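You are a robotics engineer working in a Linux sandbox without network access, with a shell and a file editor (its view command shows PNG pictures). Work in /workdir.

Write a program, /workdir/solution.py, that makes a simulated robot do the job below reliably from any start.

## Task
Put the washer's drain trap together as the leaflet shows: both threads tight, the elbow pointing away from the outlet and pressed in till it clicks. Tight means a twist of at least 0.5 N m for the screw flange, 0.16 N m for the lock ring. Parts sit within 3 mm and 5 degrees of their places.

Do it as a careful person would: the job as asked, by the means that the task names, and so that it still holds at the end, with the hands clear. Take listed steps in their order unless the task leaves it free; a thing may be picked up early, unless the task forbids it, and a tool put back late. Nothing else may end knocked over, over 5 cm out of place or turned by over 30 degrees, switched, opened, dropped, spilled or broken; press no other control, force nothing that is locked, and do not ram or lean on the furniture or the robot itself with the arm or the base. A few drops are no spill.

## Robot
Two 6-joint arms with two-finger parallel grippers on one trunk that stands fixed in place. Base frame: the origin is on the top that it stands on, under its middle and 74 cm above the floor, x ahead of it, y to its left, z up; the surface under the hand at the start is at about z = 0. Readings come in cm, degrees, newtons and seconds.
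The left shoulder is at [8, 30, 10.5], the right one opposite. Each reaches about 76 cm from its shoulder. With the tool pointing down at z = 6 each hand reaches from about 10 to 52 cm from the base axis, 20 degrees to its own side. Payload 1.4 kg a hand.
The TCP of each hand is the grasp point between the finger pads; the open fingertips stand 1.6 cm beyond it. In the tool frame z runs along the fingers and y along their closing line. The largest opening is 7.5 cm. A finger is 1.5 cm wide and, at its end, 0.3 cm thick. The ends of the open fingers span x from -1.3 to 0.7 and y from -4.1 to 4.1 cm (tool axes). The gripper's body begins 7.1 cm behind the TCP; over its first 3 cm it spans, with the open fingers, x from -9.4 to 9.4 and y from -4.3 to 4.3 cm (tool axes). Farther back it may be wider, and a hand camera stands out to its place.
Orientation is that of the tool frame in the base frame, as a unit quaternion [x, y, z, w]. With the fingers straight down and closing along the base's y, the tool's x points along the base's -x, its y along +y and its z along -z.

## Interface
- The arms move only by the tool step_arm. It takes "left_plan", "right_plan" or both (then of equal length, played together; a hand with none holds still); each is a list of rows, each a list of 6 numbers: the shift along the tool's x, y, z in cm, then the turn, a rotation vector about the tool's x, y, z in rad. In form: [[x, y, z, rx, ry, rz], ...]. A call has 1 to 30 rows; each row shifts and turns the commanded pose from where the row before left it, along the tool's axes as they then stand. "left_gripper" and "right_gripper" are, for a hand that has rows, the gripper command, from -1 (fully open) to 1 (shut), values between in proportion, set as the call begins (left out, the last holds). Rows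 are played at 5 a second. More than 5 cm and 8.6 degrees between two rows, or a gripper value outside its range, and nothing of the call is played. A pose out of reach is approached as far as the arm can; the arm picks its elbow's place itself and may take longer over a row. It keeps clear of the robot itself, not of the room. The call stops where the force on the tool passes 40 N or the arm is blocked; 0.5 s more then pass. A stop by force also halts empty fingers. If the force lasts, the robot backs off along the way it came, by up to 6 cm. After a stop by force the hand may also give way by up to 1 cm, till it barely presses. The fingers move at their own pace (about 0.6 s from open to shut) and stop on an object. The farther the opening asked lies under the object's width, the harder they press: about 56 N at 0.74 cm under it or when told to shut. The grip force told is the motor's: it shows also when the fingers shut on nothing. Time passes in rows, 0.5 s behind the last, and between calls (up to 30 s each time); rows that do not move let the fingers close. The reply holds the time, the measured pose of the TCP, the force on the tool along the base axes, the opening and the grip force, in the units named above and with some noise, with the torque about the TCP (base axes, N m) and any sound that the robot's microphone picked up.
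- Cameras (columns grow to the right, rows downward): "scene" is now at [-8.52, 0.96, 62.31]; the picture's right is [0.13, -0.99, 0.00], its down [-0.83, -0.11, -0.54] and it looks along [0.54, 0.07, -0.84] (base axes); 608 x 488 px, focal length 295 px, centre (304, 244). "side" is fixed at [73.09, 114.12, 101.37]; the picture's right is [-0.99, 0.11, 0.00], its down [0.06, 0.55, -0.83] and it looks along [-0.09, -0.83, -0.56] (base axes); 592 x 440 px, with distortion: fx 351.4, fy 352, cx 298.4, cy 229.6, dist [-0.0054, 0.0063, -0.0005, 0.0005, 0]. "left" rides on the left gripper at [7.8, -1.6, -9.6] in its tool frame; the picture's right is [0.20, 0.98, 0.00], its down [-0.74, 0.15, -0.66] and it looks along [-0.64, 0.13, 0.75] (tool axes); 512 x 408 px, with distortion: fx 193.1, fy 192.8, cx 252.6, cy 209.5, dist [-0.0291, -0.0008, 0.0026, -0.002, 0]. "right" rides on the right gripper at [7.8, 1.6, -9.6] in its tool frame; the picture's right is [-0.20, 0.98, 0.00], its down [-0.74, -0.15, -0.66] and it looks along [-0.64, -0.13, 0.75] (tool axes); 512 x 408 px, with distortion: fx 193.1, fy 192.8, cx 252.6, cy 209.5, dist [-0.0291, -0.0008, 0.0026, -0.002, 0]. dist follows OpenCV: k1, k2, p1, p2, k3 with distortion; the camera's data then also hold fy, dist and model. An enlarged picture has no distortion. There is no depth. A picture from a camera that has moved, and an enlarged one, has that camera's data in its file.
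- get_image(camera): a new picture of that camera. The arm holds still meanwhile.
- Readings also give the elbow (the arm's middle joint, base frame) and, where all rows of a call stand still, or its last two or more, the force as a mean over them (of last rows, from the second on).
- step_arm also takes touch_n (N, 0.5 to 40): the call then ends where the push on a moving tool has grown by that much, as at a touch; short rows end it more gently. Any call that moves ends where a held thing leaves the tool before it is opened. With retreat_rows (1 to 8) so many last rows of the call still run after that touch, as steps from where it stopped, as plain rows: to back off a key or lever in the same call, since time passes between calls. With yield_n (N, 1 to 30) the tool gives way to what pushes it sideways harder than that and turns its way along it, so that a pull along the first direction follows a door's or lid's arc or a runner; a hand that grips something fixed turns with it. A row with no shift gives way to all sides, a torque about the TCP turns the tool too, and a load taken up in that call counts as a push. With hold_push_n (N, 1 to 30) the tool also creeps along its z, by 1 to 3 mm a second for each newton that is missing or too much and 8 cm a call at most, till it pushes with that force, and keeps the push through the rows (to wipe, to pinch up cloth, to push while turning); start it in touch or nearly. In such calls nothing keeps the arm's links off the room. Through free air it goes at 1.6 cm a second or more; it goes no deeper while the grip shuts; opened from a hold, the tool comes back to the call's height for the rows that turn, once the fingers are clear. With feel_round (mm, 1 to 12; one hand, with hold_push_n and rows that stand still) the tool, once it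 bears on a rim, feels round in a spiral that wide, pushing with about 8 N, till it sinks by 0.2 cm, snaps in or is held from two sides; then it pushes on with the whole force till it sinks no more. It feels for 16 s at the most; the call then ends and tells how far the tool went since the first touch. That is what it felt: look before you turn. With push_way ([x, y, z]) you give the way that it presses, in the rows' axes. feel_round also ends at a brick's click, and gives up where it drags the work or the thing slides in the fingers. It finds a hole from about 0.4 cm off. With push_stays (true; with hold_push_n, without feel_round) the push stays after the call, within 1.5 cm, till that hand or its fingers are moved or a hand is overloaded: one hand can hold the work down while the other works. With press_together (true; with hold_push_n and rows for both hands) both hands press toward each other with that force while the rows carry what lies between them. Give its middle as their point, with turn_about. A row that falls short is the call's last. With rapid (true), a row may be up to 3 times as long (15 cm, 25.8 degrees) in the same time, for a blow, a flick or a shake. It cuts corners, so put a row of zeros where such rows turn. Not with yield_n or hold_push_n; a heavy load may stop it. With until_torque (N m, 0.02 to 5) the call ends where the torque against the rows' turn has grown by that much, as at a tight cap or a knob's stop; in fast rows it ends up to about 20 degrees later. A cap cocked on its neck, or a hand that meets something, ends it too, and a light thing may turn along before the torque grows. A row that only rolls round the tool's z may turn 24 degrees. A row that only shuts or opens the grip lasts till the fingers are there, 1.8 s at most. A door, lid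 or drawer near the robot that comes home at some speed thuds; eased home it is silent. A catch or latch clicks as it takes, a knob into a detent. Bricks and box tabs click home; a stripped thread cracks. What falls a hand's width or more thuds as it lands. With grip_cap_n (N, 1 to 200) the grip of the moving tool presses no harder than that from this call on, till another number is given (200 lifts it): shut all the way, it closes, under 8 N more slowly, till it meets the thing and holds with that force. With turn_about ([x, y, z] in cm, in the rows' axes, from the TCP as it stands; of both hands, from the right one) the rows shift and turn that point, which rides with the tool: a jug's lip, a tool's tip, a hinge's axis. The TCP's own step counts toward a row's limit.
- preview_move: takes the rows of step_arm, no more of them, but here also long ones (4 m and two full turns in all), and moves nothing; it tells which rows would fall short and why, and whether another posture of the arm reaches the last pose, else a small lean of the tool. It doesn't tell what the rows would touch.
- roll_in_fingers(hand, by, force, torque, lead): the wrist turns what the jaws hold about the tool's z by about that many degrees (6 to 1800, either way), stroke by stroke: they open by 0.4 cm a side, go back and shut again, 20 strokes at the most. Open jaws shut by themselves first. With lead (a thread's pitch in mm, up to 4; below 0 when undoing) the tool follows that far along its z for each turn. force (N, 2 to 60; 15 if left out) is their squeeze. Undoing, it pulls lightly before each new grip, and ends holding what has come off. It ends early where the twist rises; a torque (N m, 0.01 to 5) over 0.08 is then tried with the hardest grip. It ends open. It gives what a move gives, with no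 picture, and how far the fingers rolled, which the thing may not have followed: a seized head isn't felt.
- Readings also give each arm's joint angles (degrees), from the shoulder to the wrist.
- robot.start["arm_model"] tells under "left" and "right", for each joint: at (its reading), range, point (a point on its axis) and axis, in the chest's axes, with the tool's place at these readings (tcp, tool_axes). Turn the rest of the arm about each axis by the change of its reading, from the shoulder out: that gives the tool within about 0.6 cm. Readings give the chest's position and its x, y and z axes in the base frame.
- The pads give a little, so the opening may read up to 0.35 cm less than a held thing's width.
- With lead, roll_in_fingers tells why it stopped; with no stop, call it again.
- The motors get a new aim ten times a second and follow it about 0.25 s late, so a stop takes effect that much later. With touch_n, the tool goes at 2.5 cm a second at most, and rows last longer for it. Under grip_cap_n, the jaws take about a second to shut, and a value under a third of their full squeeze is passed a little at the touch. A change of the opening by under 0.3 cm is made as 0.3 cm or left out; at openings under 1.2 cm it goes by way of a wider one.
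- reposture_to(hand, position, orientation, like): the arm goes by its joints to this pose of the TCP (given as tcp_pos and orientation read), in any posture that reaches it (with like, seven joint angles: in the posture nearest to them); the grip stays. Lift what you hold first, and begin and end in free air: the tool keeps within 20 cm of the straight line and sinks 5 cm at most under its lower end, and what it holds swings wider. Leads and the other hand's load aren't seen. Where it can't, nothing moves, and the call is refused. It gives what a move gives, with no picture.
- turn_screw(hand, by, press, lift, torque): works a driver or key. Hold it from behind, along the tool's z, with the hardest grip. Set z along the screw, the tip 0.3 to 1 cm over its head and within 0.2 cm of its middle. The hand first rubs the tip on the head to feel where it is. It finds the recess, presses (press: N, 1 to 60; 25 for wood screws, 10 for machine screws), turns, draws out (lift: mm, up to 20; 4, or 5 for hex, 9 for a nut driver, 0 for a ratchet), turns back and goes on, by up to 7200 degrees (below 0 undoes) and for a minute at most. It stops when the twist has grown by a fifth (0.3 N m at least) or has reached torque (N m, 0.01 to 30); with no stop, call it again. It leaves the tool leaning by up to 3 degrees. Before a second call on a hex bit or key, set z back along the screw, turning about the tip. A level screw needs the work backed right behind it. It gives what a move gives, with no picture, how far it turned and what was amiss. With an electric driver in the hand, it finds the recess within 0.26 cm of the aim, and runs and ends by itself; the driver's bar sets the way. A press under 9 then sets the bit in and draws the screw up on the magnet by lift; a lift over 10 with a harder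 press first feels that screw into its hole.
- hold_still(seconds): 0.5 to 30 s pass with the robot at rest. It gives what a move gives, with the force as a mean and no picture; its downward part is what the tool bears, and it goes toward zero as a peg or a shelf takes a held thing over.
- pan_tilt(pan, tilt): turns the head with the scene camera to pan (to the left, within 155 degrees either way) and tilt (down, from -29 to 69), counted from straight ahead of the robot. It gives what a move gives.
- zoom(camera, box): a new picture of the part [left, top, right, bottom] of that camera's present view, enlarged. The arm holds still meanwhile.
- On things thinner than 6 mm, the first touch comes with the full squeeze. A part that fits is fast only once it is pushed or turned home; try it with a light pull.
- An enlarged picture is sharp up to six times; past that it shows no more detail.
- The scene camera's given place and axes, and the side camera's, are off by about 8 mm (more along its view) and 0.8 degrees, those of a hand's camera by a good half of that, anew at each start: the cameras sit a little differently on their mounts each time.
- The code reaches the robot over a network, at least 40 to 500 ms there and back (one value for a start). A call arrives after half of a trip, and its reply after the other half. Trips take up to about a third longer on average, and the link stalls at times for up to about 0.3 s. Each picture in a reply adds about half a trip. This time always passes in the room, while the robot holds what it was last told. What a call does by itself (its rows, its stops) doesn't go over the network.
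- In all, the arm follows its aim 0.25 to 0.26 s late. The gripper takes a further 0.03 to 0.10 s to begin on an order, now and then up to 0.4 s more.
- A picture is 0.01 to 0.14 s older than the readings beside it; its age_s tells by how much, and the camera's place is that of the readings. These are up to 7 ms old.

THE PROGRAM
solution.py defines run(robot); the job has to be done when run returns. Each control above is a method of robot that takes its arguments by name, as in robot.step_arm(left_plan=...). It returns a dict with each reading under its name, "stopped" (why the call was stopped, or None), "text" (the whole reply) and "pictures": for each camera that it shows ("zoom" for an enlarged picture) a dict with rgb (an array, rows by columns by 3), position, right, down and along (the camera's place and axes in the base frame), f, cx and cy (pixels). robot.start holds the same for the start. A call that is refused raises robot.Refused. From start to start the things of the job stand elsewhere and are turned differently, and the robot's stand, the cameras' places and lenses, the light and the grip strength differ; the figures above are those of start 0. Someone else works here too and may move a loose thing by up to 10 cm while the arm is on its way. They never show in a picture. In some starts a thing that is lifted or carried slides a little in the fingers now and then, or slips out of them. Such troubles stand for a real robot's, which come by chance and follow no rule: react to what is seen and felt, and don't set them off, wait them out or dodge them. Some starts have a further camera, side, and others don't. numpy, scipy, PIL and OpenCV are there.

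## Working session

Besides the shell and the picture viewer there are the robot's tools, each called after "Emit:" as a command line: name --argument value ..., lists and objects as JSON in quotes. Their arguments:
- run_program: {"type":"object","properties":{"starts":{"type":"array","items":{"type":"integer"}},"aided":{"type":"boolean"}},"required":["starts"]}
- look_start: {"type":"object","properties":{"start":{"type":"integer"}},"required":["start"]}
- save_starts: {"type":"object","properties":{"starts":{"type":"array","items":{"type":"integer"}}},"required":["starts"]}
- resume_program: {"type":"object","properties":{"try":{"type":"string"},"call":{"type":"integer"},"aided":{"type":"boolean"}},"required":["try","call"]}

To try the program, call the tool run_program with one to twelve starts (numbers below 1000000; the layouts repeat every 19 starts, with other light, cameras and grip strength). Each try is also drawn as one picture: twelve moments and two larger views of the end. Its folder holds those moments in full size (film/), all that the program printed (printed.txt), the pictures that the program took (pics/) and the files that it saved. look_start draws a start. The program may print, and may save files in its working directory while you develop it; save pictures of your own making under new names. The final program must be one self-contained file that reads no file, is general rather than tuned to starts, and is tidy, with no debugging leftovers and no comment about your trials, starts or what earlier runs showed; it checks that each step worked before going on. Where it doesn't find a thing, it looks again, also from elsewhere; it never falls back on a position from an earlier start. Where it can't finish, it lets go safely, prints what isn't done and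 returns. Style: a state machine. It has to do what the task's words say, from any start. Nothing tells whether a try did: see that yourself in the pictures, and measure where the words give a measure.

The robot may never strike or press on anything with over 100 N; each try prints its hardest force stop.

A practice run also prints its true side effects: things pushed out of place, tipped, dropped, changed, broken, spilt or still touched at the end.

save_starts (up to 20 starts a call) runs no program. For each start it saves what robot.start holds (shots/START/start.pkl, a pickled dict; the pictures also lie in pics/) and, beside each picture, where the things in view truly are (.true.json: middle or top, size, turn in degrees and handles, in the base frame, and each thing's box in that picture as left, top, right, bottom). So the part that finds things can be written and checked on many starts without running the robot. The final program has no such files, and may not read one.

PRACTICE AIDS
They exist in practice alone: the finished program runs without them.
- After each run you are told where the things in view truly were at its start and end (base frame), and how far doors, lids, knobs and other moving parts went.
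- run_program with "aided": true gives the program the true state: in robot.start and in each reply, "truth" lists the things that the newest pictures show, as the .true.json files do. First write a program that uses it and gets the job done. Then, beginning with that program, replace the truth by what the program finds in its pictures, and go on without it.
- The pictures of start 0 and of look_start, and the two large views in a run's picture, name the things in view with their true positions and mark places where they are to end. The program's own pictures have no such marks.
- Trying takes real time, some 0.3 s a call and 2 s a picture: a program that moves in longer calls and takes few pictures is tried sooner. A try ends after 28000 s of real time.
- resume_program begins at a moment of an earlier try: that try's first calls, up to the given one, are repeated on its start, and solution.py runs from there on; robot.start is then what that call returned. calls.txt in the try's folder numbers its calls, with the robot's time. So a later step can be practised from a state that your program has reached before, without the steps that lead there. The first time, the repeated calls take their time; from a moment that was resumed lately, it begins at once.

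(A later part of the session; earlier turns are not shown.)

```bash
cd /workdir; cat lib/h_job.py
```

```text
from g_hands import *


# --------------------------------------------------------------------------------------------------------------- job

PATIENCE = 16       # setbacks borne with one part,
ENDURANCE = 200     # and steps of any kind
LEAD = .2           # of both threads
WRIGGLE = np.array([1, 2, 1, 0, -1, -2, -1, 0, 0]) * 2.5 * DEG


def proud(part, T, height):
    """How far the higher side of a part stands above a height, or its axis off the trap's."""
    return max(T[2, 3] - height + norm(part.skin[:, :2]).min() * tilt_of(T), norm(T[:2, 3]) - .1, 4 * tilt_of(T))


class Job(Hands):
    """The state machine. Each state is a method that returns the next one, or None at the end."""

    def __init__(self, robot):
        super().__init__(robot)
        self.grasp, self.yaw, self.ready, self.faults = None, 0., False, []
        self.last = np.zeros(3)     # where the part in work was last known to be
        self.mishaps = Trouble, robot.Refused, ValueError
        self.begin_part()

    def begin_part(self):
        self.steps = self.setbacks = self.fumbles = self.catches = self.strokes = 0
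        self.turned, self.axis, self.tried = 0., np.zeros(3), []
        self.placed = False         # it rests on the trap
        self.fast = False           # its thread is tight, or it has clicked

    @property
    def part(self):
        return PARTS[len(self.built)]

    @property
    def missing(self):
        return [part for part in PARTS if part not in self.poses]

    def step(self, state):
        self.steps += 1
        try:
            return self.give_up if self.steps == ENDURANCE else state()
        except Dropped as trouble:
            self.last, self.arm.load = self.arm.tool[:3, 3], None
            return self.after(trouble, self.recover)
        except self.mishaps as trouble:
            return self.after(trouble, self.recover if self.ready else self.get_bearings)

    def after(self, setback, state):
        """The state to go on with after a setback."""
        print('Setback: %s.' % setback)
        self.setbacks += 1 if self.ready else 4
        return state if self.setbacks <= PATIENCE else self.give_up

    # -- getting to know the place

    def start(self):
        for arm in self.arms:
            arm.glide(pose(turn(1, -15 * DEG) @ arm.tool[:3, :3], arm.tool[:3, 3] + [-3, 0, 7]), 2.)
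        for arm in self.arms:
            self.find_mount(arm)
        return self.get_bearings

    def get_bearings(self):
        self.sightings = []
        for arm in self.arms:
            arm.stand, arm.errors = np.eye(4), np.zeros(len(ERRORS))
        for arm in self.arms:
            if not self.station_known:
                self.make_room(arm)
                self.find_station(arm)
        if not self.station_known:
            raise Trouble('the pot was not found')
        for arm in self.arms:
            self.make_room(arm)
            self.learn(arm)
        self.ready, self.setbacks = True, 0
        return self.take_stock

    def take_stock(self):
        self.survey(self.missing)
        return self.pick

    def find_again(self):
        """Looks for the part round where it last was, then everywhere."""
        arm, part, place = self.arm, self.part, self.last * [1, 1, 0]
        self.poses.pop(part, None)
        self.rise(arm)
        self.keep_above = TALLEST
        self.placed = norm(place) < 7 and self.search_trap(arm, part)
        if not self.placed and self.aim(arm, place, 30, 70 * DEG, radius=8, of=[STATION] + PARTS):
            self.search(part, [self.snap(arm, place, 20)])
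        if self.missing:
            self.survey(self.missing)
        self.keep_above = 0.
        if part not in self.poses:
            self.placed = self.search_trap(arm, part)
        if part not in self.poses:
            self.setbacks += 4
            raise Missing('the %s was not found' % part.name)
        return self.check if self.placed else self.pick

    # -- bringing a part to its place

    def pick(self):
        part = self.part
        if part not in self.poses:
            return self.find_again
        self.last = apply(self.poses[part], part.centre)
        self.grasp = self.approach(part, self.grasps(part, self.poses[part]))
        self.tried.append(replace(self.grasp, tool=self.poses[part] @ self.grasp.tool))
        self.seize(self.grasp, part, self.placed)
        self.placed, self.fumbles = False, 0
        self.lift(self.arm)
        self.feel(self.arm)
        return self.carry

    def tool_for(self, height, twist=0.):
        """The tool's pose for the part at a height on the trap's axis."""
        return shift(z=height) @ spin(self.yaw + twist) @ inv(self.arm.hold)

    def carry(self):
        arm, part = self.arm, self.part
        self.yaw = self.yaw_for(self.grasp, part, arm.hold)
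        if self.yaw is None:
            return self.after('the %s sits badly in the fingers' % part.name, self.set_down)
        self.travel(arm, arm.joints_for(self.tool_for(part.entry + 2)))
        self.feel(arm)
        self.watch(arm, part.entry)
        self.gauge()
        arm.bias = np.zeros(6)
        return self.align

    def gauge(self):
        """Measures the part in the hand against the trap."""
        arm, part = self.arm, self.part
        T = self.measure(part, [arm.tool @ arm.hold], spread(.2, 2 * DEG))
        if T is None or arm.width < EMPTY:
            raise Missing('the %s is not seen in the fingers' % part.name)
        arm.hold = inv(arm.tool) @ T
        return T

    def align(self):
        """Has the part hover right over its place."""
        arm, part, dips = self.arm, self.part, 0
        height, within = part.entry + .45, .25 if part is CUP else .09
        for attempt in range(6):
            for _ in range(4):
                arm.dip(self.tool_for(height), max(.8 - .1 * dips, .4))
                dips += 1
                if norm((arm.tool @ arm.hold)[:2, 3]) < within + .02 * attempt:
                    break
            T = self.gauge()
            if norm(T[:2, 3]) < within + .02 * (1 + attempt) and tilt_of(T) < (1.5 + .3 * attempt) * DEG:
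                return self.insert
        raise Trouble('the %s could not be lined up' % part.name)

    def insert(self):
        """Lowers the part by stages and sees that it follows. Where it stalls, it is centred anew and wriggled."""
        arm, part, lowest, stalls = self.arm, self.part, self.part.release - .15, 0
        z, height = (arm.tool @ arm.hold)[2, 3], max(part.entry - .65, lowest)
        arm.sink(z - height)
        while True:
            T = self.gauge()
            stalled = T[2, 3] > height + .1 + .12 * (z - height)
            z = T[2, 3]
            if tilt_of(T) < 5 * DEG and z < part.release + (.5 if stalls and not part.twist else .25):
                return self.let_go
            if tilt_of(T) > 5 * DEG or stalled and stalls == 3:
                break
            height = max(z - (3.5 if z < part.entry - .75 and not stalled else .55), lowest - .2 * stalled)
            if stalled:
                stalls += 1
                arm.settle(self.tool_for(z + .03), arm.hold[:3, 3], .05, .15, 4)
                arm.trace(self.tool_for(np.interp(range(9), [0, 2], [z, height]), WRIGGLE), touching=True)
            else:
                arm.glide(self.tool_for(height), .3, arm.hold[:3, 3], touching=True)
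        self.lift(arm, 0.)
        self.catches += 1
        return self.after('the %s caught on its way in' % part.name, self.align if self.catches % 5 else self.set_down)

    def let_go(self):
        self.placed, self.turned = True, 0.
        self.release(self.arm, self.arm.tool @ self.arm.hold)
        return self.withdraw

    def withdraw(self):
        self.last = apply(self.poses[self.part], self.part.centre)
        self.back_off(self.arm, 5.)
        return self.check

    def check(self):
        """Sees how the part sits on the trap, and what is left to do with it."""
        part = self.part
        home = shift(z=part.seat) @ pose(levelled(self.poses[part]))
        if not self.faces(self.other(self.arm), part.entry * Z):
            self.watch(self.arm, part.entry)
        T = self.measure(part, [self.poses[part], home], spread(.2, np.array([2, 2, 4]) * DEG), 1., 2)
        if T is None:
            self.placed = False
            raise Missing('the %s is not seen on the trap' % part.name)
        self.poses[part] = T
        if part is ELBOW and not self.fast and proud(part, T, part.release) < .45:
            return self.point
        if part is ELBOW and self.fast and abs(off_course(T)) > 5 * DEG:
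            self.faults.append('the elbow does not point away from the outlet')
        if part.twist and not self.fast and (self.turned > np.pi or proud(part, T, part.release) < .3):
            return self.reach_round
        if part is GASKET and .2 + .03 * self.strokes < proud(part, T, part.seat) < 1.2 and self.strokes < 4:
            return self.nudge_gasket
        if proud(part, T, part.seat) < (.33 if part is GASKET else .45):
            return self.next_part
        if self.fast:
            self.faults.append('the %s is fast but seems not to be home' % part.name)
            return self.next_part
        self.strokes = 0
        return self.after('the %s is not in its place' % part.name, self.pick)

    def next_part(self):
        part = self.part
        if part is not ELBOW:
            self.poses[part] = shift(z=part.seat)
        self.built.append(part)
        self.begin_part()
        return self.finish if part is PARTS[-1] else self.pick

    def nudge_gasket(self):
        """Pushes a gasket that hangs on the pot's lip from its low side, with the shut fingertips."""
        T, options = self.poses[GASKET], []
        low = unit((T[:3, 2] * 10 + T[:3, 3]) * [1, 1, 0])
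        for arm, grip in product(self.arms, GASKET.grips):
            tools = shift(z=GASKET.seat - .5) @ grip.tools
            off = np.abs(wrap(heading_of(apply(tools, grip.centre)) - heading_of(low)))
            tools = pose(p=1.5 * low) @ tools
            costs = grip.costs + cramp(arm, tools) + cramp(arm, shift(z=3.) @ tools) + off / (8 * DEG)
            options += [(costs[k], arm, tools[k], grip) for k in np.argsort(costs)[:20] if costs[k] < np.inf]
        for _, arm, tool, grip in sorted(options, key=itemgetter(0)):
            if self.clearance(arm, arm.joints_for(tool[None]), 0., [GASKET], with_other=False) > .2:
                break
        else:
            raise Trouble('no way to push the gasket')
        self.arm, self.strokes = arm, self.strokes + 1
        self.make_room(arm)
        arm.shut(10)
        self.travel(arm, arm.joints_for(shift(z=3.) @ tool))
        tool = self.drift(arm, GASKET) @ tool
        arm.glide(shift(z=.4) @ tool, .5)
        arm.settle(tool, grip.centre, .2, .2)
        arm.glide(pose(p=-1.15 * low) @ tool, .3, touching=True)
        arm.glide(tool, .5)
        arm.glide(shift(z=3.) @ tool, opening=WIDEST)
        return self.check

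    # -- threads

    @property
    def level(self):
        return max(self.part.release - LEAD * self.turned / (2 * np.pi), self.part.seat)

    def reach_round(self):
        """Puts the open fingers round the threaded part."""
        arm, part, grip = self.arm, self.part, self.part.grips[0]
        self.poses[part] = shift(z=self.level)
        self.make_room(arm)
        pitch, headings = self.sweep(arm, part, self.level)
        self.grasp = Grasp(arm, grip, grip.tool(np.median(headings), pitch))
        self.approach(part, [self.grasp])
        arm.open(WIDEST)
        self.axis = apply(self.drift(arm, part), self.level * Z) - self.level * Z
        arm.glide(pose(p=self.axis) @ self.grasp.over(self.poses[part], .2), .7)
        return self.screw

    def screw(self):
        """Turns the part by one stroke."""
        arm, part, grip = self.arm, self.part, self.part.grips[0]
        if self.turned > 2 * np.pi * (2 + (part.release - part.seat) / LEAD):
            self.turned = 0.
            raise Trouble('the thread of the %s does not take' % part.name)
        pitch, headings = self.sweep(arm, part, self.level)
        centre = pose(p=self.axis + self.level * Z)
        now = headings.mean() + wrap(heading_of(arm.tool[:3, 1]) - np.pi / 2 - headings.mean())
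        arm.trace(shift(z=.1) @ centre @ grip.tool(np.linspace(now, headings[0], 14)[1:], pitch))
        arm.settle(centre @ grip.tool(headings[0], pitch), grip.centre, .2, .25, 4)
        arm.shut(part.force)
        if not grip.fits(arm.width):
            raise Trouble('the fingers did not take the %s' % part.name)
        first = arm.tool
        stopped = self.swivel(headings[1:] - headings[0], self.axis, until_torque=part.twist)
        self.turned -= wrap(twist_to(first, arm.tool, self.axis)[5] + np.pi / 2) - np.pi / 2
        if stopped:
            return self.tighten
        arm.relax()
        arm.open(WIDEST)
        return self.screw

    def swivel(self, angles, axis, **options):
        """Turns the hand about an upright axis."""
        poses = pose(p=axis) @ spin(angles) @ pose(p=-axis) @ self.arm.tool
        return self.arm.trace(poses, touching=True, **options)

    def tighten(self):
        """Leans into the turn and feels whether the thread holds its twist."""
        arm, part = self.arm, self.part
        for _ in range(10):
            arm.lean(spin(-1 * DEG))
            self.fast = arm.reply[arm.side + '_torque'][2] > part.twist + .15
            if self.fast:
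                break
        arm.relax()
        arm.open(WIDEST)
        self.poses[part] = shift(z=self.level)
        return self.withdraw if self.fast else self.screw

    # -- the elbow

    def point(self):
        """Turns the elbow in the bush as far toward its heading as one grasp allows."""
        self.strokes += 1
        if self.strokes > 10:
            return self.give_up
        self.grasp, angles = self.stroke(self.poses[ELBOW])
        self.approach(ELBOW, [self.grasp])
        self.seize(self.grasp, ELBOW, True)
        arm = self.arm
        self.swivel(angles[1:], (arm.tool @ arm.hold)[:3, 3])
        if abs(off_course(arm.tool @ arm.hold)) < 12 * DEG and self.grasp.can_press(arm.q):
            return self.press
        return self.leave_elbow

    def leave_elbow(self):
        heading = heading_of((self.arm.tool @ self.arm.hold)[:3, 0])
        self.release(self.arm, shift(z=ELBOW.seat + .2 * (not self.fast)) @ spin(heading))
        return self.withdraw

    def press(self):
        """Sets the elbow's heading by sight, then presses harder and harder until it clicks."""
        arm = self.arm
        self.watch(arm, ELBOW.seat + 4, 45 * DEG)
        for _ in range(6):
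            T = self.gauge()
            if abs(off_course(T)) < 1 * DEG:
                break
            self.swivel(off_course(T) * np.array([.5, 1]), T[:3, 3])
        on_axis, arm.clicked, force = apply(arm.hold, 4 * Z), False, 0.
        with suppress(Trouble):
            while not arm.clicked and force < PRESS:
                force += 4
                arm.bear(on_axis, force)
            for share in (.6, .3, 0.):
                arm.bear(on_axis, share * force)
        self.fast = arm.clicked
        return self.leave_elbow

    # -- trouble and the end

    def recover(self):
        """Sees what the hand holds, gets it free and takes the work up again."""
        arm = self.arm
        arm.resync()
        arm.relax()
        if arm.load:
            self.last = apply(arm.tool @ arm.hold, arm.load.centre)
            if self.placed:
                self.release(arm, arm.tool @ arm.hold)
            elif arm.width < EMPTY:
                arm.load = None
            else:
                self.fumbles += 1
                with suppress(Missing, OutOfReach):
                    self.lift(arm, 1.)
                    self.feel(arm, widely=True)
                return self.carry if self.fumbles < 3 else self.set_down
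        if arm.opening < arm.width + .3:
            arm.open(arm.width + 1)
        with suppress(Trouble):
            self.back_off(arm)
        return self.check if self.placed and self.part in self.poses else self.find_again

    def set_down(self):
        """Puts the part on a free spot, to take it anew."""
        arm = self.arm
        T = self.berth(arm)
        self.make_room(arm)
        self.travel(arm, arm.joints_for(shift(z=3.) @ T @ inv(arm.hold)))
        arm.glide(T @ inv(arm.hold), .4, touching=True)
        self.last = apply(T, arm.load.centre)
        self.release(arm, T)
        self.back_off(arm)
        return self.find_again

    def give_up(self):
        self.faults.append('not built in: ' + ', '.join(part.name for part in PARTS[len(self.built):]))
        with suppress(*self.mishaps):
            if self.arm.load and not self.placed:
                self.set_down()
        with suppress(*self.mishaps):
            if self.arm.opening < self.arm.width + .3:
                self.arm.relax()
                self.arm.open(self.arm.width + 1)
                self.arm.load = None
                self.back_off(self.arm)
        return self.finish

    def finish(self):
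        for arm in (self.other(self.arm), self.arm):
            with suppress(*self.mishaps):
                self.park(arm)
        print('Not done: %s.' % '; '.join(self.faults) if self.faults else 'The drain trap is put together.')
        return None


def run(robot):
    job = Job(robot)
    state = job.start
    while state:
        state = job.step(state)
```

```bash
cd /workdir; cat lib/d_things.py; cat build.py; cat dev_solution.py; cat harness.py
```

```text
from c_vision import *


# ------------------------------------------------------------------------------------------------------------ things
# The station's frame has its origin on the table under the pot's axis and its y along the outlet.

BOARD_TOP = .9
BOARD_X, BOARD_Y = (-15.5, 11.5), (-30., 30.)
RAILS = np.array([3.5, 21., 2.1])   # the middle of the top of the gasket's two rails
AWAY = -90 * DEG    # the heading that leads away from the outlet
EMPTY = .12         # fingers that open less hold nothing


def post(x, y, radius, top, mark=1.):
    return Placed(Lathe([(0, 0, 0), (radius, 0, 0), (radius, top, mark), (0, top, 0)]), shift(x, y))


def both_sides(a, b):
    return (a, b), (-b, -a)


POT = [Lathe([(0, 2.93, 0), (4.83, 2.93, 1), (4.83, 9.25, 0), (5.7, 9.25, 1), (5.7, 9.8, 1), (4.7, 9.8, .5),
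              (4.7, 10.1, 1), (4.43, 10.1, 1), (4.43, 4.6, 0), (3.75, 4.6, 0), (2.97, 3.95, 0), (2.97, 3.5, 0),
              (0, 3.5, 0)]),
       Placed(Lathe([(0, 4.6, 0), (2.4, 4.6, 0), (2.4, 8.6, 1), (0, 8.6, 0)]), pose(turn(0, -90 * DEG), (0, 0, 6.5)))]
STATION = Shape(*POT,
                block(BOARD_X, BOARD_Y, (0, BOARD_TOP), .5),
                block((-6.5, 6.5), (-7.5, 7.5), (0, 2.9), .5),
                *[block((-6.5, 6.5), ys, (0, 2.8), 1) for ys in both_sides(7.55, 8.7)],
                *[block(xs, (-5, 5), (0, 2.8), 1) for xs in both_sides(6.55, 7.7)],
                *[Placed(block((-6.5, 6.5), ys, (-RAILS[2], 0), 1), pose(p=RAILS)) for ys in both_sides(3, 4.1)],
                post(-12, -5, 1., 2.9), post(6.5, -24.5, 1.58, 2.9))


class Grip:
    """A round stretch that the fingers may take across its axis, the z of `frame`. The fingertips reach `depth` past
    the frame's origin and like to lean by `pitch` from the axis; a wall that is pinched lies `aside` of it. A grip
    without a pitch only serves to set a part down in a better way; a `soft` stretch gives under the fingers."""

    def __init__(self, frame, width, depth, pitch=22, aside=0., step=10, cost=0., soft=False):
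        self.frame, self.width, self.aside, self.soft, self.builds = frame, width, aside, soft, pitch is not None
        self.centre = np.array([.07 - .44 * depth, 0, 1.57 - depth])
        pitches = pitch + np.arange(-30, 71, 5) if self.builds else np.arange(-175, 180, 10)
        headings, pitches = (each.ravel() for each in np.meshgrid(np.arange(0, 360, step), pitches))
        self.costs = cost + (np.abs(pitches - pitch) / 10 if self.builds else 4 + np.abs(pitches) / 25)
        self.tools = self.tool(headings * DEG, pitches * DEG)

    def tool(self, heading, pitch):
        return self.frame @ spin(heading) @ shift(y=self.aside) @ pose(turn(1, np.pi - pitch)) @ pose(p=-self.centre)

    def fits(self, opening):
        return max(self.width - .6 - 1.5 * self.soft, EMPTY) < opening < self.width + .3


def wall(height, radius, width, depth, **options):
    """The grips on a round wall, with either finger inside."""
    return [Grip(shift(z=height), width, depth, aside=aside, **options) for aside in (radius, -radius)]


class Part(Shape):
    """A part of the trap. Its frame is upright when it is built in, with the origin under its axis."""

    def __init__(self, name, *solids, rests, grips, force, heights, match=.42, twist=0., **looks):
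        super().__init__(*solids, **looks)
        self.name, self.grips, self.force = name, grips, force
        self.entry, self.release, self.seat = heights   # at which it meets the others, is let go, is home
        self.twist = twist                              # N m to which its thread is drawn up
        self.match = match                              # the least score at which it counts as seen
        self.rests = np.array(rests) * DEG              # the tilts at which it lies on a flat top

    def unrest(self, R):
        """A cost for setting it down in these turns: for the rest it would fall into, and for how far it falls."""
        if self is ELBOW:
            return 8 * np.arccos(np.clip(R[:, 2] @ turn(0, self.rests[1:])[:, 2].T, -1, 1)).min(1)
        slants = np.abs(np.arccos(np.clip(R[:, 2, 2:], -1, 1)) - self.rests)
        foot = norm(self.skin[self.skin[:, 2] < .15, :2]).max()
        return np.where(slants < .65 * np.arctan2(foot, self.centre[2]), 10 * (self.rests + slants), np.inf).min(1)

    def turns(self, rest, step, leans=(0,)):
        """The ways it may lie at one of its rests, `step` apart in heading and leaning on something as told."""
        turns = []
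        for lean in np.array(leans) * DEG:
            sides = 1 if not lean else 6 if self is ELBOW else 2 if np.sin(rest) > .1 else 1
            for side in np.arange(sides) * 2 * np.pi / sides:
                R = rot(lean * turn(2, side)[:, 0]) @ turn(0, rest)
                same = self is not ELBOW and abs(R[2, 2]) > .999
                turns += [R] if same else list(turn(2, np.arange(0, 2 * np.pi, step)) @ R)
        return turns


CUP = Part('cup',
           Lathe([(0, 0, 0), (2.69, 0, -.6), (2.9, .29, -.6), (2.9, 5.55, -1), (2.85, 5.6, 1), (2.58, 5.6, 1),
                  (2.58, .3, 0), (0, .3, 0)]),
           tint='white', rests=(0, 90, 180), force=15, heights=(10.1, 3.8, 3.5),
           grips=[Grip(shift(z=5.), 5.8, .6), Grip(shift(z=4.5), 5.8, .6, None),
                  Grip(shift(z=1.8), 5.8, .6, None, cost=1.5)])
GASKET = Part('gasket',
              Lathe([(4.96, 0, -1), (5.63, 0, -1), (5.7, .07, -1), (5.7, .53, -1), (5.63, .6, -1), (4.96, .6, -1),
                     (4.89, .53, -1), (4.89, .07, -1)]),
              tint='black', plain=True, rests=(0,), force=20, heights=(10.55, 10.5, 9.7),
              grips=wall(.45, 5.3, .8, .2, pitch=10))
FLANGE = Part('flange',
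              Lathe([(2.01, 0, 0), (4.3, 0, .6), (4.3, 1.25, 0), (5.8, 1.25, 1), (5.8, 1.56, -1), (5.72, 1.64, 1),
                     (2.77, 1.64, 0), (2.77, 3.6, 0), (2.49, 3.6, 0), (2.49, 4.7, -1), (2.39, 4.8, 1), (2.01, 4.8, 1)]),
              tint='cream', match=.33, rests=(0, 180, 136), force=40, twist=.75, heights=(10.1, 9.5, 9.1),
              grips=[Grip(shift(z=3.), 5.5, .6), *wall(4.2, 2.25, .5, .5, cost=3)])
PIPE = Part('pipe',
            Lathe([(1.62, 0, 0), (1.86, 0, -.6), (1.95, .1, -.6), (1.95, 8.57, 0), (2.38, 8.57, .7), (2.38, 9.34, -1),
                   (2.32, 9.4, .7), (2.04, 9.4, .6), (2.04, 9.06, 0), (1.75, 9.06, -.4), (1.62, 8.85, .4)]),
            tint='blue', rests=(0, 87, 180), force=20, heights=(13.9, 6.4, 5.35),
            grips=[Grip(shift(z=9.), 4.8, .45), Grip(shift(z=6.), 3.9, .6, None), Grip(shift(z=2.), 3.9, .6, None)])
BASKET = Part('basket',
              Lathe([(0, 0, 0), (1.31, 0, -.4), (1.48, .39, -.4), (1.5, 3.1, 0), (1.91, 3.1, 1), (1.91, 3.46, 1),
                     (1.28, 3.46, 1), (1.28, .3, 0), (0, .3, 0)]),
              block((-.5, .5), (-.5, .5), (.3, 5.3)),
              tint='green', rests=(0, 79, 135), force=25, heights=(14.6, 12.6, 11.05),
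              grips=[Grip(shift(z=3.3), 3.85, .35), Grip(shift(z=3.3), 3.85, .45, None),
                     Grip(shift(z=.9), 3., .5, None)])
RING = Part('lock ring',
            Lathe([(2.5, 0, 0), (2.97, .08, -.4), (2.97, 1.64, 0), (2.94, 1.64, 0), (2.36, 3.4, 1), (1.95, 3.4, 1),
                   (1.95, 2.4, .5), (2.5, 2.4, 0)]),
            tint='orange', rests=(0, 90, 180), force=25, twist=.3, heights=(14.75, 13.6, 13.),
            grips=[Grip(shift(z=1.2), 5.9, .5), *wall(3., 2.25, .65, .4, cost=3), Grip(shift(z=.8), 5.9, .5, None)])
BUSH = Part('bush',
            Lathe([(1.48, 0, -.5), (1.71, 0, -.6), (1.81, .1, -.6), (1.81, 1.45, 0), (2.3, 1.45, -1), (2.3, 2.12, -1),
                   (2.22, 2.2, 1), (1.65, 2.2, -1), (1.48, 2., 1)]),
            tint='black', rests=(0, 71, 180), force=12, heights=(16.4, 15.55, 14.95),
            grips=[*wall(1.95, 1.8, 1., .3), Grip(shift(z=1.8), 4.6, .4, None, soft=True),
                   Grip(shift(z=.7), 3.6, .4, None, cost=1.5, soft=True)])
HOSE_LEG = pose(turn(1, 90 * DEG), (0, 0, 4.46))
ELBOW = Part('elbow',
             Lathe([(1.1, 0, 1), (1.34, 0, -1), (1.44, .1, -1), (1.44, 1.97, 0), (1.78, 1.97, 1), (1.78, 2.47, .7),
                    (1.52, 2.47, 0), (1.52, 3.16, 0), (1.1, 3.16, 0)]),
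             Bend((1.3, 0, 3.16), -X, Z, 1.3, 1.52),
             Placed(Lathe([(1.06, 1.3, 0), (1.52, 1.3, 0), (1.52, 3.8, .5), (1.32, 3.82, 0), (1.32, 4.44, 0),
                           (1.42, 4.44, -1), (1.32, 5.25, 0), (1.42, 5.25, -1), (1.27, 6.03, -1), (1.06, 6.03, 1)]),
                    HOSE_LEG),
             tint='grey', match=.3, rests=(0, 97, -97), force=40, heights=(17.15, 15.6, 15.15),
             grips=[Grip(shift(.5, 0, 4.1), 3.1, .9, step=180), Grip(HOSE_LEG @ shift(z=3.), 3.1, .55, 80, step=5),
                    Grip(shift(z=1.1), 3.2, .55, None)])
PARTS = [CUP, GASKET, FLANGE, PIPE, BASKET, RING, BUSH, ELBOW]


def hand_shape(width):
    """The gripper in the tool's frame. Of the fingers the contour shows; the rest only hides things."""
    tip = [(.68, 0, 1.57), (.68, .28, 1.57), (-.55, 0, 1.57), (-.55, .28, 1.57)]
    knee = [(.67, .76, -1.08), (.67, .08, -1.08), (-2.9, .76, -1.08), (-2.9, .1, -1.08)]
    root = [(.69, 2.19, -4.57), (.58, .21, -4.57), (-5.29, .24, -3.8), (-5.29, 2.19, -4.57),
            (.69, 2.29, -7.1), (.58, .21, -7.1), (-6.5, 2.19, -7.1), (-6.5, .21, -7.1)]
    pieces = [(tip + knee, [(0, 1), (0, 2), (1, 4), (0, 5), (2, 7), (1, 3)]), (knee + root, [(0, 4), (1, 5), (3, 6)])]
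    fingers = [Hull((np.array(corners) + Y * width / 2) * [1, side, 1], lines)
               for corners, lines in pieces for side in (1, -1)]
    return Shape(*fingers, block((-9.4, -.6), (-width / 2 - 2, width / 2 + 2), (-8.4, -5.5)),
                 block((-9.4, 1), (-4.6, 4.6), (-8.4, -6.9)), block((-7.4, -1.4), (-3, 3), (-20, -8)), plain=True)
"concatenates lib/ into one file"
import glob,re,sys
HEAD='''"""Puts a washer's drain trap together with two soft arms.

The hands' cameras find the pot, calibrate the arms against it and find the parts by fitting edge models. A state
machine then takes each part in the leaflet's order, lines it up by sight, builds it in and checks how it sits.
"""
'''
parts=[re.sub(r'^from [a-h]_\w+ import \*\n+','',open(f).read()).strip('\n') for f in sorted(glob.glob('/workdir/lib/[a-h]_*.py'))]
text=HEAD+'\n\n\n'.join(parts)+'\n'
open(sys.argv[1] if len(sys.argv)>1 else '/workdir/tmp/final.py','w').write(text)
print(text.count('\n'),'lines; too long:',[i+1 for i,l in enumerate(text.split('\n')) if len(l)>120])
import sys; sys.path.insert(0,'/workdir')
from harness import *
def run(robot):
    J,s=begin(robot)
    drive(J,s)
    report(J)
    end()
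"dev harness: logs, checkpoints"
import os; os.environ['OMP_NUM_THREADS']='1'
import sys,pickle,time,json,traceback,re; sys.path[:0]=['/workdir/lib','/workdir']
import h_job,g_hands,f_scene,e_arm,c_vision
from h_job import *
import rec,dev
np.set_printoptions(suppress=True,linewidth=200,precision=2)
OUT=[None]; CTX={}
def say(*a): print(*a,file=OUT[0] or sys.stdout,flush=True)
def ps(T): return '(%.2f %.2f %.2f t%.1f@%.0f y%.0f)'%(*T[:3,3],tilt_of(T)/DEG,heading_of(T[:3,2])/DEG,heading_of(levelled(T)[:,0])/DEG)
def calls(): 
    r=CTX.get('robot'); return CTX.get('base',0)+r.i if r else 0
def truth(part):
    r=CTX.get('robot'); t=getattr(r,'__dict__',{}).get('truth',{})
    if rec.TRUE[part.name] not in t or 'trap board' not in t: return ''
    B=np.array(t['trap board']['centre'])*[1,1,0]+[2,0,0]; x=t[rec.TRUE[part.name]]
    return 'TRUE %s t%s y%s'%(np.array(x['centre'])-B,x['tilt'],x['yaw'])
_send=Arm.send
def send(self,commands,opening=None,**o):
    r=_send(self,commands,opening,**o); R=self.reply; s=self.side
    CTX.setdefault('data',[]).append((s,self.q.copy(),self.pull.copy(),np.r_[R[s+'_wrist_force'],R[s+'_torque']],len(commands),self.chain))
    extra=[l for l in R['text'].split('\n') if not re.match(r'(t:|left_|right_|chest|head|left joints|right joints|truth|stops so far)',l)]
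    if CTX.get('verbose',1): say('  #%d %s n%d %s%s tool%s w%.2f g%.0f F%s M%s %s'%(calls(),s[0],len(commands),'' if opening is None else 'open%.1f '%opening,o or '',ps(self.tool),self.width,R[s+'_grasp_force'],np.array(R[s+'_wrist_force']),np.array(R[s+'_torque']),' | '.join(extra)[:400]))
    return r
Arm.send=send
_locate=c_vision.locate
def locate(views,shape,guesses,*a,**k):
    t=time.process_time(); f=_locate(views,shape,guesses,*a,**k); nm=getattr(shape,'name','station')
    say('  #%d fit %s v%d s%.2f e%.0f sh%.2f %s c%s from%s %s'%(calls(),nm,len(views),f.score,f.evidence,f.share,ps(f.pose),apply(f.pose,shape.centre) if nm!='station' else '',ps(guesses[0]),truth(shape) if nm!='station' else ''))
    if CTX.get('draw',1) and (nm!='station' or CTX.get('draw')==2):
        os.makedirs('dbg',exist_ok=True); CTX['n']=CTX.get('n',0)+1
        for j,v in enumerate(views): cv2.imwrite('dbg/%04d_%03d_%s_%d.jpg'%(calls(),CTX['n'],nm.replace(' ',''),j),dev.draw(v,[(shape,f.pose)]))
    return f
for m in (f_scene,g_hands,h_job): m.locate=locate
def _print(*a):
    say('PRINT',*a); __builtins__['print'](*a) if isinstance(__builtins__,dict) else __builtins__.print(*a)
    if sys.exc_info()[0]: say('   at',' < '.join('%s:%d'%(f.name,f.lineno) for f in traceback.extract_tb(sys.exc_info()[2])[:0:-1]))
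h_job.print=_print
def begin(robot,ck=None):
    OUT[0]=open('out.txt','w'); robot=rec.Rec(robot); CTX.update(robot=robot,base=0)
    if ck is None: J=Job(robot); return J,J.start
    keep=robot.start; robot.start=pickle.load(open('/workdir/shots/0/start.pkl','rb')); J=Job(robot); robot.start=keep
    x=rec.load(ck,robot); CTX['base'],K=x[:2]
    for a,b in zip(K.arms,J.arms): a.__dict__={**b.__dict__,**a.__dict__}
    if 'ready' not in K.__dict__: J.ready=True
    J.__dict__.update({k:v for k,v in K.__dict__.items() if v is not None})
    if len(x)==2: return J,J.pick
    robot.truth.update(x[3])
    if J.grasp is not None: J.grasp.grip=min((g for p in PARTS for g in p.grips),key=lambda g:abs(g.width-J.grasp.grip.width)+norm(g.centre-J.grasp.grip.centre)+abs(g.aside-J.grasp.grip.aside))
    return J,getattr(J,x[2])
def mark(J,state):
    r=CTX['robot']; name=J.part.name.replace(' ','') if len(J.built)<8 else 'end'
    say('== #%d %s %s cpu%.0f wall%.0f t%.0f'%(calls(),name,state.__name__,time.process_time(),time.time()-T0,max(a.reply['t'] for a in J.arms)))
    rec.dump((calls(),J,state.__name__,r.truth),'ck_%04d_%s_%s.pkl'%(calls(),name,state.__name__),r)
T0=time.time()
def drive(J,state,until=lambda J,s:False):
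    try:
        while state:
            mark(J,state)
            if until(J,state) or time.time()-T0>4200: break
            state=J.step(state)
    except Exception: say(traceback.format_exc()); print('CRASH')
    return state
def report(J):
    r=CTX['robot']; t=r.truth
    if 'trap board' not in t: return
    B=np.array(t['trap board']['centre'])*[1,1,0]+[2,0,0]
    say('REPORT','; '.join(p.name+(' --' if p not in J.poses else ' %.2f t%d/%d'%(norm(apply(J.poses[p],p.centre)+B-t[rec.TRUE[p.name]]['centre']),tilt_of(J.poses[p])/DEG,t[rec.TRUE[p.name]]['tilt'])) for p in PARTS),'cpu%.0f'%time.process_time())
def end(): CTX['robot'].save(); pickle.dump(CTX.get('data'),open('data.pkl','wb'))
_wf=Arm.would_follow
def wf(self,way):
    r=_wf(self,way); say('  #%d preview %s q%s %s'%(calls(),self.side,(way[-1]/DEG).round(),r)); return r
Arm.would_follow=wf
def number():
    return int(re.search(r'start(\d+)',os.getcwd())[1])
```

```bash
cd /workdir; cat lib/e_arm.py; cat tmp/gr.py; cat tmp/ed.py; cat sh.sh show.sh
```

```text
from d_things import *


# -------------------------------------------------------------------------------------------------------------- arms

WIDEST = 7.5
FRICTION = np.array([.3, .83, .7, .8, .55, .55]) * DEG   # how far each joint trails its command
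SAG = np.array([0, 0, .3, 0, 0, 0]) * DEG
STIFFNESS = np.array([80., 80, 80, 10, 10, 10])          # N m for each rad that a command leads its joint
SUBSETS = np.arange(1, 64)[:, None] >> np.arange(6) & 1  # every choice of joints
PLAY = np.array([.16, .03, .06, .14, .11, .14]) * DEG    # how far each link trails its motor for the gear's play,
FLEX = np.array([.11, .09, .08, .05, .15, .25])          # and what share of the motor's pull it trails besides
# Deviations of an arm's errors: joint zeros, trailing, the base's place and lean, the tool's place and turn.
ERRORS = np.r_[np.array([1, 1, 1, 2, 2, 2.5]) * DEG, [.25] * 6, [.5] * 3, [.45 * DEG] * 3, [.15] * 3, [.3 * DEG] * 3]


class Trouble(Exception):
    """A step did not work out."""


class OutOfReach(Trouble):
    """A move would take a joint past its end."""


class Dropped(Trouble):
    """A part has slipped out of the fingers."""


class Chain:
    """An arm's kinematics. Joints: heading, upper arm from upright, elbow, wrist pitch, wrist side, roll."""

    def __init__(self, start, side):
        model, used = start['arm_model'][side], [0, 1, 3, 4, 5, 6]
        chest = pose(np.array(start['chest axes']).T, start['chest position'])
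        points = apply(chest, np.array(model['point'])[used])
        axes = unit(np.array(model['axis'])[used] @ chest[:3, :3].T)
        tool = chest @ pose(Rotation.from_matrix(np.array(model['tool_axes']).T).as_matrix(), model['tcp'])
        wrist = points[5] + axes[5] * ((points[4] - points[5]) @ axes[5])
        self.wrist, self.base = apply(inv(tool), wrist), np.r_[points[0, :2], points[1, 2]]
        self.shoulder = norm(points[1, :2] - points[0, :2])
        self.lengths = norm(np.diff([points[1], points[2], points[3], wrist], axis=0))
        q = self.joints(tool)
        sense = np.sign((self.frames(q)[2] * axes).sum(1))
        travel = (np.array(model['range']) - np.array(model['at'])[:, None])[used] * DEG
        self.limits = np.sort(q[:, None] + sense[:, None] * travel, 1)
        self.limits[:, 0] = np.maximum(self.limits[:, 0], np.array([-130, -55, 12, -180, -180, -180]) * DEG)
        self.limits[0, 1] = min(self.limits[0, 1], 130 * DEG)       # over the table, and never at full stretch

    def frames(self, q):
        """The tool's pose; the shoulder, elbow and both wrist points; the joints' axes."""
        H, lean = turn(2, q[..., 0]), np.cumsum(q[..., 1:4], -1)[..., None]
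        out = H[..., None, :, 0]
        links = self.lengths[:, None] * (np.sin(lean) * out + np.cos(lean) * Z)
        points = self.base + np.cumsum(np.concatenate([self.shoulder * out, links], -2), -2)
        forearm = H @ turn(1, lean[..., 2, 0])
        R = forearm @ turn(0, q[..., 4]) @ turn(2, q[..., 5])
        axes = np.stack([H[..., 2], H[..., 1], H[..., 1], H[..., 1], forearm[..., 0], R[..., 2]], -2)
        return pose(R, points[..., 3, :] - R @ self.wrist), points, axes

    def tool(self, q):
        return self.frames(q)[0]

    def joints(self, T):
        """The joint angles for tool poses; where one is out of reach, the elbow's is past its limits."""
        wrist = apply(T, self.wrist) - self.base
        heading = heading_of(wrist)
        M = turn(2, -heading) @ T[..., :3, :3]
        pitch = (np.arctan2(M[..., 0, 2], M[..., 2, 2]) + 1) % (2 * np.pi) - 1
        upper, fore, last = self.lengths
        r, z = norm(wrist[..., :2]) - self.shoulder - last * np.sin(pitch), wrist[..., 2] - last * np.cos(pitch)
        cos = np.clip((r * r + z * z - upper ** 2 - fore ** 2) / (2 * upper * fore), -1, 1)
        elbow = np.arccos(cos)
        lean = np.arctan2(r, z) - np.arctan2(fore * np.sin(elbow), upper + fore * cos)
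        return np.stack([heading, lean, elbow, pitch - lean - elbow, np.arcsin(np.clip(-M[..., 1, 2], -1, 1)),
                         np.arctan2(M[..., 1, 0], M[..., 1, 1])], -1)

    def margin(self, q):
        """The least angle left to a joint's end, or to where the wrist would pass over the arm's own base."""
        ahead = (np.sin(np.cumsum(q[..., 1:4], -1)) @ self.lengths + self.shoulder - 4) / 20
        return np.minimum(np.minimum(q - self.limits[:, 0], self.limits[:, 1] - q).min(-1), ahead)


def hand_balls(width, camera):
    """Balls (x, y, z, radius) that cover a hand, in the tool's frame."""
    balls = []
    for z, thick in ((1.42, .3), (.7, .42), (-.1, .58), (-1., .78), (-2., 1.15), (-3.2, 1.65), (-4.7, 2.2)):
        edge = -.55 - .89 * (1.57 - z) + thick / 2
        for x in np.linspace(.7 - thick / 2, edge, 2 + int((.7 - edge) / (thick + .9))):
            balls += [(x, side * (width + thick) / 2, z, thick / 2) for side in (1, -1)]
    for x in np.linspace(-.4, -8.4, 4):
        balls += [(x, side * (width / 2 + 1.1), -6.5, 1.4) for side in (1, -1)]
        balls += [(x, y, -7.7, 1.4) for y in (-3.2, 0, 3.2)]
    balls += [(-4.4, 0, z, 3.4) for z in (-10.5, -13.5, -16.5)] + [(-8.3, 0, -9.5, 2.)]
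    balls += [(8.5, camera[1], -10.4, 2.), (5.2, .8 * camera[1], -11.3, 1.1), (2., .5 * camera[1], -12., 1.1)]
    return np.array(balls)


class Arm:
    """One arm. Its poses are true ones in the station's frame, as far as its errors are known."""

    def __init__(self, robot, side):
        self.robot, self.side, self.chain = robot, side, Chain(robot.start, side)
        self.lens = robot.start['pictures'][side]
        self.command = self.read(robot.start)
        self.reply, self.q, self.play = robot.start, self.chain.joints(self.command), np.zeros(6)
        self.given_mount = self.mount = inv(self.command) @ camera_pose(self.lens)
        self.stand, self.errors = np.eye(4), np.zeros(len(ERRORS))
        self.opening, self.cast = WIDEST, np.zeros(2)
        self.load, self.hold = None, None       # the part in the hand and its pose in the tool's frame
        self.bias = np.zeros(6)                 # what the joints have fallen short by when coming down on a pose
        self.unsure = False                     # the robot has changed its command by itself
        self.hindered = False                   # it did not go all the way in the last call
        self.clicked = False

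    def read(self, reply):
        return pose(Rotation.from_quat(reply[self.side + '_orientation']).as_matrix(), reply[self.side + '_tcp_pos'])

    @property
    def width(self):
        return self.reply[self.side + '_gripper_width']

    @property
    def tool(self):
        return self.tool_at(self.q, self.trail)

    @property
    def base(self):
        return apply(self.stand, self.chain.base)

    def true_frames(self):
        """What goes before and after the nominal chain."""
        base = pose(p=self.chain.base)
        return self.stand @ base @ from_twist(self.errors[12:18]) @ inv(base), from_twist(self.errors[18:])

    @property
    def trail(self):
        return PLAY * self.play + FLEX * self.pull

    def lag(self, trail):
        return self.errors[:6] - (1 + self.errors[6:12]) * trail

    def tool_at(self, q, trail=0.):
        before, after = self.true_frames()
        return before @ self.chain.tool(q + self.lag(trail)) @ after

    def joints_for(self, T, trail=0.):
        before, after = self.true_frames()
        return self.chain.joints(inv(before) @ T @ inv(after)) - self.lag(trail)

    def balls(self, q, width=None):
        """Centres and radii of balls round the hand and the links; the upper arm's are the last five."""
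        hand = hand_balls(self.width if width is None else width, self.mount[:3, 3])
        points = self.chain.frames(q + self.lag(0.))[1]
        links = [points[..., k, None, :] + t[:, None] * (points[..., k + 1, None, :] - points[..., k, None, :])
                 for k, t in ((2, np.array([.4, .8])), (1, np.linspace(.2, 1, 5)), (0, np.linspace(0, 1, 5)))]
        links = apply(self.true_frames()[0], np.concatenate(links, -2))
        return (np.concatenate([apply(self.tool_at(q), hand[:, :3]), links], -2),
                np.r_[hand[:, 3], 3.8, 3.8, np.full(10, 4.6)])

    def note(self, reading):
        q = self.chain.joints(reading)
        self.play, self.q = np.clip(self.play + (q - self.q) / PLAY, -1, 1), q

    def plan(self, commands):
        poses = np.concatenate([[self.command], commands])
        return {self.side + '_plan': twist_to(np.eye(4), inv(poses[:-1]) @ poses[1:], np.zeros(3)).round(5).tolist()}

    def would_follow(self, way):
        """Whether the robot, which keeps clear of itself, would go through joint waypoints."""
        path = np.concatenate([np.linspace(a, b, 30 // len(way) + 1)[1:] for a, b in zip([self.q, *way], way)])
        return 'short' not in self.robot.preview_move(**self.plan(self.chain.tool(path)))['text']

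    def send(self, commands, opening=None, **options):
        """Plays commanded poses as rows. True if they ended at the torque asked for; any other stop is trouble."""
        if opening is not None:
            self.opening = opening
            options[self.side + '_gripper'] = float(np.clip(1 - 2 * opening / WIDEST, -1, 1))
        pieces = []
        for a, b in zip([self.command, *commands], commands):
            step = twist_to(a, b, a[:3, 3])
            pieces.append(between(a, b, int(max(norm(step[:3]) / 4.5, norm(step[3:]) / .145)) + 1, np.zeros(3)))
        commands = np.concatenate(pieces)
        for first in range(0, len(commands), 30):
            self.reply = self.robot.step_arm(**self.plan(commands[first:first + 30]), **options)
            self.note(self.read(self.reply))
            self.command, text = commands[:first + 30][-1], self.reply['text']
            self.clicked |= bool(re.search(r'heard:.*(snap|click)', text))
            self.hindered = 'out of reach' in text
            self.unsure |= self.hindered
            if self.reply['stopped'] or 'commanded pose is now' in text:
                self.command, self.unsure = self.read(self.reply), True
                if 'torque grew' in text:
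                    return True
                if 'left the tool' in text:
                    raise Dropped('the %s hand lost what it held' % self.side)
                raise Trouble('the %s arm was stopped' % self.side)
        return False

    def resync(self):
        """Has the robot aim at the pose it stands in, so that its command is known again."""
        if not self.unsure:
            return
        self.command, self.unsure = self.read(self.reply), False
        position, orientation, like = [self.reply[self.side + '_' + name]
                                       for name in ('tcp_pos', 'orientation', 'joint angles')]
        with suppress(self.robot.Refused):
            self.reply = self.robot.reposture_to(hand=self.side, position=position, orientation=orientation, like=like)
            self.note(self.read(self.reply))

    @property
    def friction(self):
        """How far the joints trail their command; the shoulder's share grows with the hand's distance."""
        reach = norm(apply(self.chain.tool(self.q), -10 * Z)[:2] - self.chain.base[:2]) - self.chain.shoulder
        return FRICTION * [1, max(reach / 30, .3), 1, 1, 1, 1]

    @property
    def pull(self):
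        """How far the joints' commands lead them."""
        return self.chain.joints(self.command) - self.q + SAG

    def aims(self, q):
        return self.chain.tool(np.clip(q - SAG, *(self.chain.limits + [.3 * DEG, -.3 * DEG]).T))

    def follow(self, path, touching=False, **options):
        """Moves through joint angles, leading each joint by what its friction takes."""
        friction, leads = self.friction, [self.pull]
        for step in np.diff([self.q, *path], axis=0):
            leads.append(np.clip(leads[-1] + 8 * step, -friction, friction))
        stopped = self.send(self.aims(path + leads[1:]), **options)
        self.unsure |= not touching and (np.abs(self.q - path[-1]) > friction + 2 * DEG).any()
        return stopped

    def swing(self, goal, pace=3.):
        """Moves straight in joint space, by `pace` a row at most."""
        fine = self.chain.tool(np.linspace(self.q, goal, 21))
        steps = twist_to(np.eye(4), inv(fine[:-1]) @ fine[1:], np.zeros(3))
        count = int(20 * max(norm(steps[:, :3]).max() / pace, norm(steps[:, 3:]).max() / (pace * 2.3 * DEG))) + 1
        self.follow(np.linspace(self.q, goal, count + 1)[1:])

    def trace(self, poses, **options):
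        """Moves the tool through poses."""
        most = PLAY + FLEX * self.friction
        trail = np.clip(self.trail + self.joints_for(poses[-1], self.trail) - self.q, -most, most)
        path = self.joints_for(poses, trail)
        if self.chain.margin(path).min() < -1 * DEG:
            raise OutOfReach('the %s arm cannot reach' % self.side)
        return self.follow(path, **options)

    def glide(self, goal, pace=1., pivot=np.zeros(3), **options):
        """Moves the tool straight to a pose, by `pace` a row at most."""
        twist = twist_to(self.tool, goal, self.tool[:3, 3])
        count = int(max(norm(twist[:3]) / pace, norm(twist[3:]) / (min(pace, 2) * 3.5 * DEG))) + 1
        self.trace(between(self.tool, goal, count, pivot), **options)

    def settle(self, goal, point=np.zeros(3), within=.08, height=.12, tries=8):
        """Brings a point of the tool that near its goal. Each step moves few joints, best those already pulling."""
        weights = 1 / np.array([.05, .05, .75 * height, DEG, DEG, 2 * DEG])
        stuck = np.zeros(6)
        for _ in range(tries):
            about, pull, friction = apply(self.tool, point), self.pull, self.friction
            miss = twist_to(self.tool, goal, about)
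            if norm(miss[:2]) < within and abs(miss[2]) < height and norm(miss[3:5]) < 1.5 * DEG:
                break
            if self.hindered:
                raise Trouble('the %s arm cannot get there' % self.side)
            rates = twist_to(self.tool, self.tool_at(self.q + 1e-3 * np.eye(6), self.trail), about) / 1e-3
            J = rates * weights * SUBSETS[..., None]
            normal = J @ J.transpose(0, 2, 1) + np.eye(6) / DEG ** 2
            steps = np.linalg.solve(normal, J @ (miss * weights)[:, None])[..., 0]
            costs = norm((steps @ rates - miss) * weights) ** 2 + norm(steps / DEG) ** 2
            step = steps[(costs + (SUBSETS * np.where(steps * pull > 0, .5, 1.5)).sum(1)).argmin()]
            way = np.sign(step)
            more = np.maximum(.8 * np.abs(step), .25 * friction * stuck)
            lead, before = way * (np.clip(pull * way, .55 * friction, friction + 1.5 * DEG) + more), self.q
            self.send(self.aims(self.q + np.where(way != 0, lead, .5 * pull))[None])
            stuck = (way != 0) & (np.abs(self.q - before) < .03 * DEG)

    def dip(self, goal, gain):
        """Comes down on a pose with each joint from the same side every time, and learns what that misses by."""
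        q = self.joints_for(goal)
        side = self.joints_for(shift(z=1.2) @ goal) - q
        if self.chain.margin(np.array([q, q + side])).min() < 0:
            raise OutOfReach('the %s arm cannot reach' % self.side)
        side = np.where(side < -.15 * DEG, -1, 1) * np.maximum(np.abs(side), .8 * DEG)
        aim = self.joints_for(goal, -np.sign(side) * (PLAY + FLEX * self.friction)) + self.bias
        self.follow(aim + np.array([1, 1, .66, .33, 0])[:, None] * side)
        self.bias = np.clip(self.bias + gain * (self.joints_for(goal, self.trail) - self.q), -2 * DEG, 2 * DEG)

    def sink(self, depth):
        """Goes on straight down after a dip, with the joints pulling just as they do."""
        poses = shift(z=-np.linspace(0, depth, int(depth / .3) + 2)[1:]) @ self.tool
        self.send(self.aims(self.joints_for(poses, self.trail) + self.pull))

    def leads(self, q, point, force):
        """How far the commands have to lead the joints for a point of the tool to press straight down."""
        tool, points, axes = self.chain.frames(q)
        levers = apply(tool, point)[..., None, :] - points[..., [0, 0, 1, 2, 3, 3], :]
        return -np.cross(axes, levers)[..., 2] / 100 * force / STIFFNESS

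    def bear(self, point, force):
        """Presses straight down with a point of the tool, and leaves the hand where it is."""
        lead = self.leads(self.q, point, force)
        self.send(np.array([self.aims(self.q + lead + np.clip(lead, -self.friction, self.friction))] * 3))

    def lean(self, motion):
        """Moves the command alone, by a motion in the station's frame, and so changes how the tool presses."""
        frame = self.read(self.reply) @ inv(self.tool)
        self.send(np.array([frame @ motion @ inv(frame) @ self.command] * 3))

    @property
    def at_ease(self):
        """The command that takes the motors' pull off the joints, so that the hand stays put."""
        return self.aims(self.q + np.clip(self.pull, -.4 * self.friction, .4 * self.friction))

    def relax(self):
        self.send(self.at_ease[None])

    def open(self, opening):
        self.send(self.command[None], min(opening, WIDEST))

    def shut(self, force):
        """Shuts the fingers and waits for their force."""
        self.send(np.array([self.at_ease] * 4), 0., grip_cap_n=force)
        for _ in range(2):
            if self.reply[self.side + '_grasp_force'] < .75 * force:
                self.send(np.array([self.command] * 2))
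import sys,glob,time; sys.path[:0]=['/workdir/lib','/workdir']
import pickle,rec
from h_job import *
from itertools import islice
np.set_printoptions(suppress=True,linewidth=200,precision=1)
class Rb:
    start=pickle.load(open('/workdir/shots/1/start.pkl','rb')); Refused=KeyError
def load(ck):
    K=rec.load(ck,Rb)[1]; J=Job(Rb)
    for a,b in zip(K.arms,J.arms): a.__dict__={**b.__dict__,**a.__dict__}; a.chain=b.chain
    J.__dict__.update({k:v for k,v in K.__dict__.items() if v is not None}); return J
def body(J,arm,q,w):
    c,r=arm.balls(q,w); g=[(sh.gap(apply(inv(T),c[:-12]),50)-r[:-12]).min() for sh,T in J.things()[:3]]
    for a in J.arms:
        oc,orr=a.balls(q if a is arm else np.array([20 * np.sign(a.chain.base[1]), -35, 82, 88, 0, 0]) * DEG)
        g.append((norm(c[:-12,None]-oc[-5:])-r[:-12,None]-orr[-5:]).min())
    return np.array(g)
def show(J,part,n=4):
    T=J.poses[part]; t=time.process_time()
    print(part.name,'at',apply(inv(J.arms[0].stand),apply(T,part.centre)),'tilt %.0f'%(tilt_of(T)/DEG))
    for g in islice(J.grasps(part,T),n):
        tool=T@g.tool; q=g.arm.joints_for(tool)
        print('   ',g.arm.side,'grip',part.grips.index(g.grip),'lean %.0f'%(180-tilt_of(tool)/DEG),'room %.2f'%J.room_for(g,part,T),'direct' if J.yaw_for(g,part,inv(g.tool)) is not None else 'DETOUR',q/DEG,'m%.0f'%(g.arm.chain.margin(q)/DEG),body(J,g.arm,q,g.opening),'cpu%.1f'%(time.process_time()-t))
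if __name__=='__main__':
  for s,name in ((22,'basket'),(28,'basket'),(31,'lockring'),(32,'elbow'),(34,'lockring'),(27,'flange'),(33,'basket')):
    J=load(sorted(glob.glob('runs/037_start%d/ck_*_%s_pick.pkl'%(s,name)))[0]); print('==',s); show(J,J.part)
def sub(f,a,b,n=1):
    f='/workdir/lib/'+{'a':'a_geom','b':'b_solids','c':'c_vision','d':'d_things','e':'e_arm','f':'f_scene','g':'g_hands','h':'h_job'}[f]+'.py'
    t=open(f).read(); assert t.count(a)>=1,(f,a); assert n!=1 or t.count(a)==1,(f,a,t.count(a)); open(f,'w').write(t.replace(a,b))
def cut(f,a,b,new):
    f='/workdir/lib/'+{'a':'a_geom','b':'b_solids','c':'c_vision','d':'d_things','e':'e_arm','f':'f_scene','g':'g_hands','h':'h_job'}[f]+'.py'
    t=open(f).read(); assert t.count(a)==1,(a,t.count(a)); i=t.index(a); j=t.index(b,i+1); open(f,'w').write(t[:i]+new+t[j:])
#!/bin/bash
# sh.sh RUN FROM TO [width]
awk -v f=$2 -v t=$3 '{n=$0; if (n !~ /#/) n=last; else {sub(/^[^#]*#/,"",n); n+=0}; last=n; if (n>=f && n<=t) print}' runs/$1/out.txt | grep -v 'fit station' | sed -E 's/\{.grip_cap_n.: ([0-9]+)\}/cap\1/; s/  +/ /g; s/\[ /[/g; s/ from\([^)]*\)//' | cut -c1-${4:-170}
#!/bin/bash
# show.sh RUN [from] : condensed log (drops single settle steps and station fits)
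grep -v 'fit station' runs/$1/out.txt | awk -v f=${2:-0} '{n=$0; sub(/^[^#]*#/,"",n); n+=0; if (n>=f || n==0) print}' | awk '{ if ($0 ~ / n1  tool/ && $0 !~ /\] [a-z]/) {c++; last=$0} else { if (c) print last " (x" c ")"; c=0; print } }' | cut -c1-${3:-210}
```

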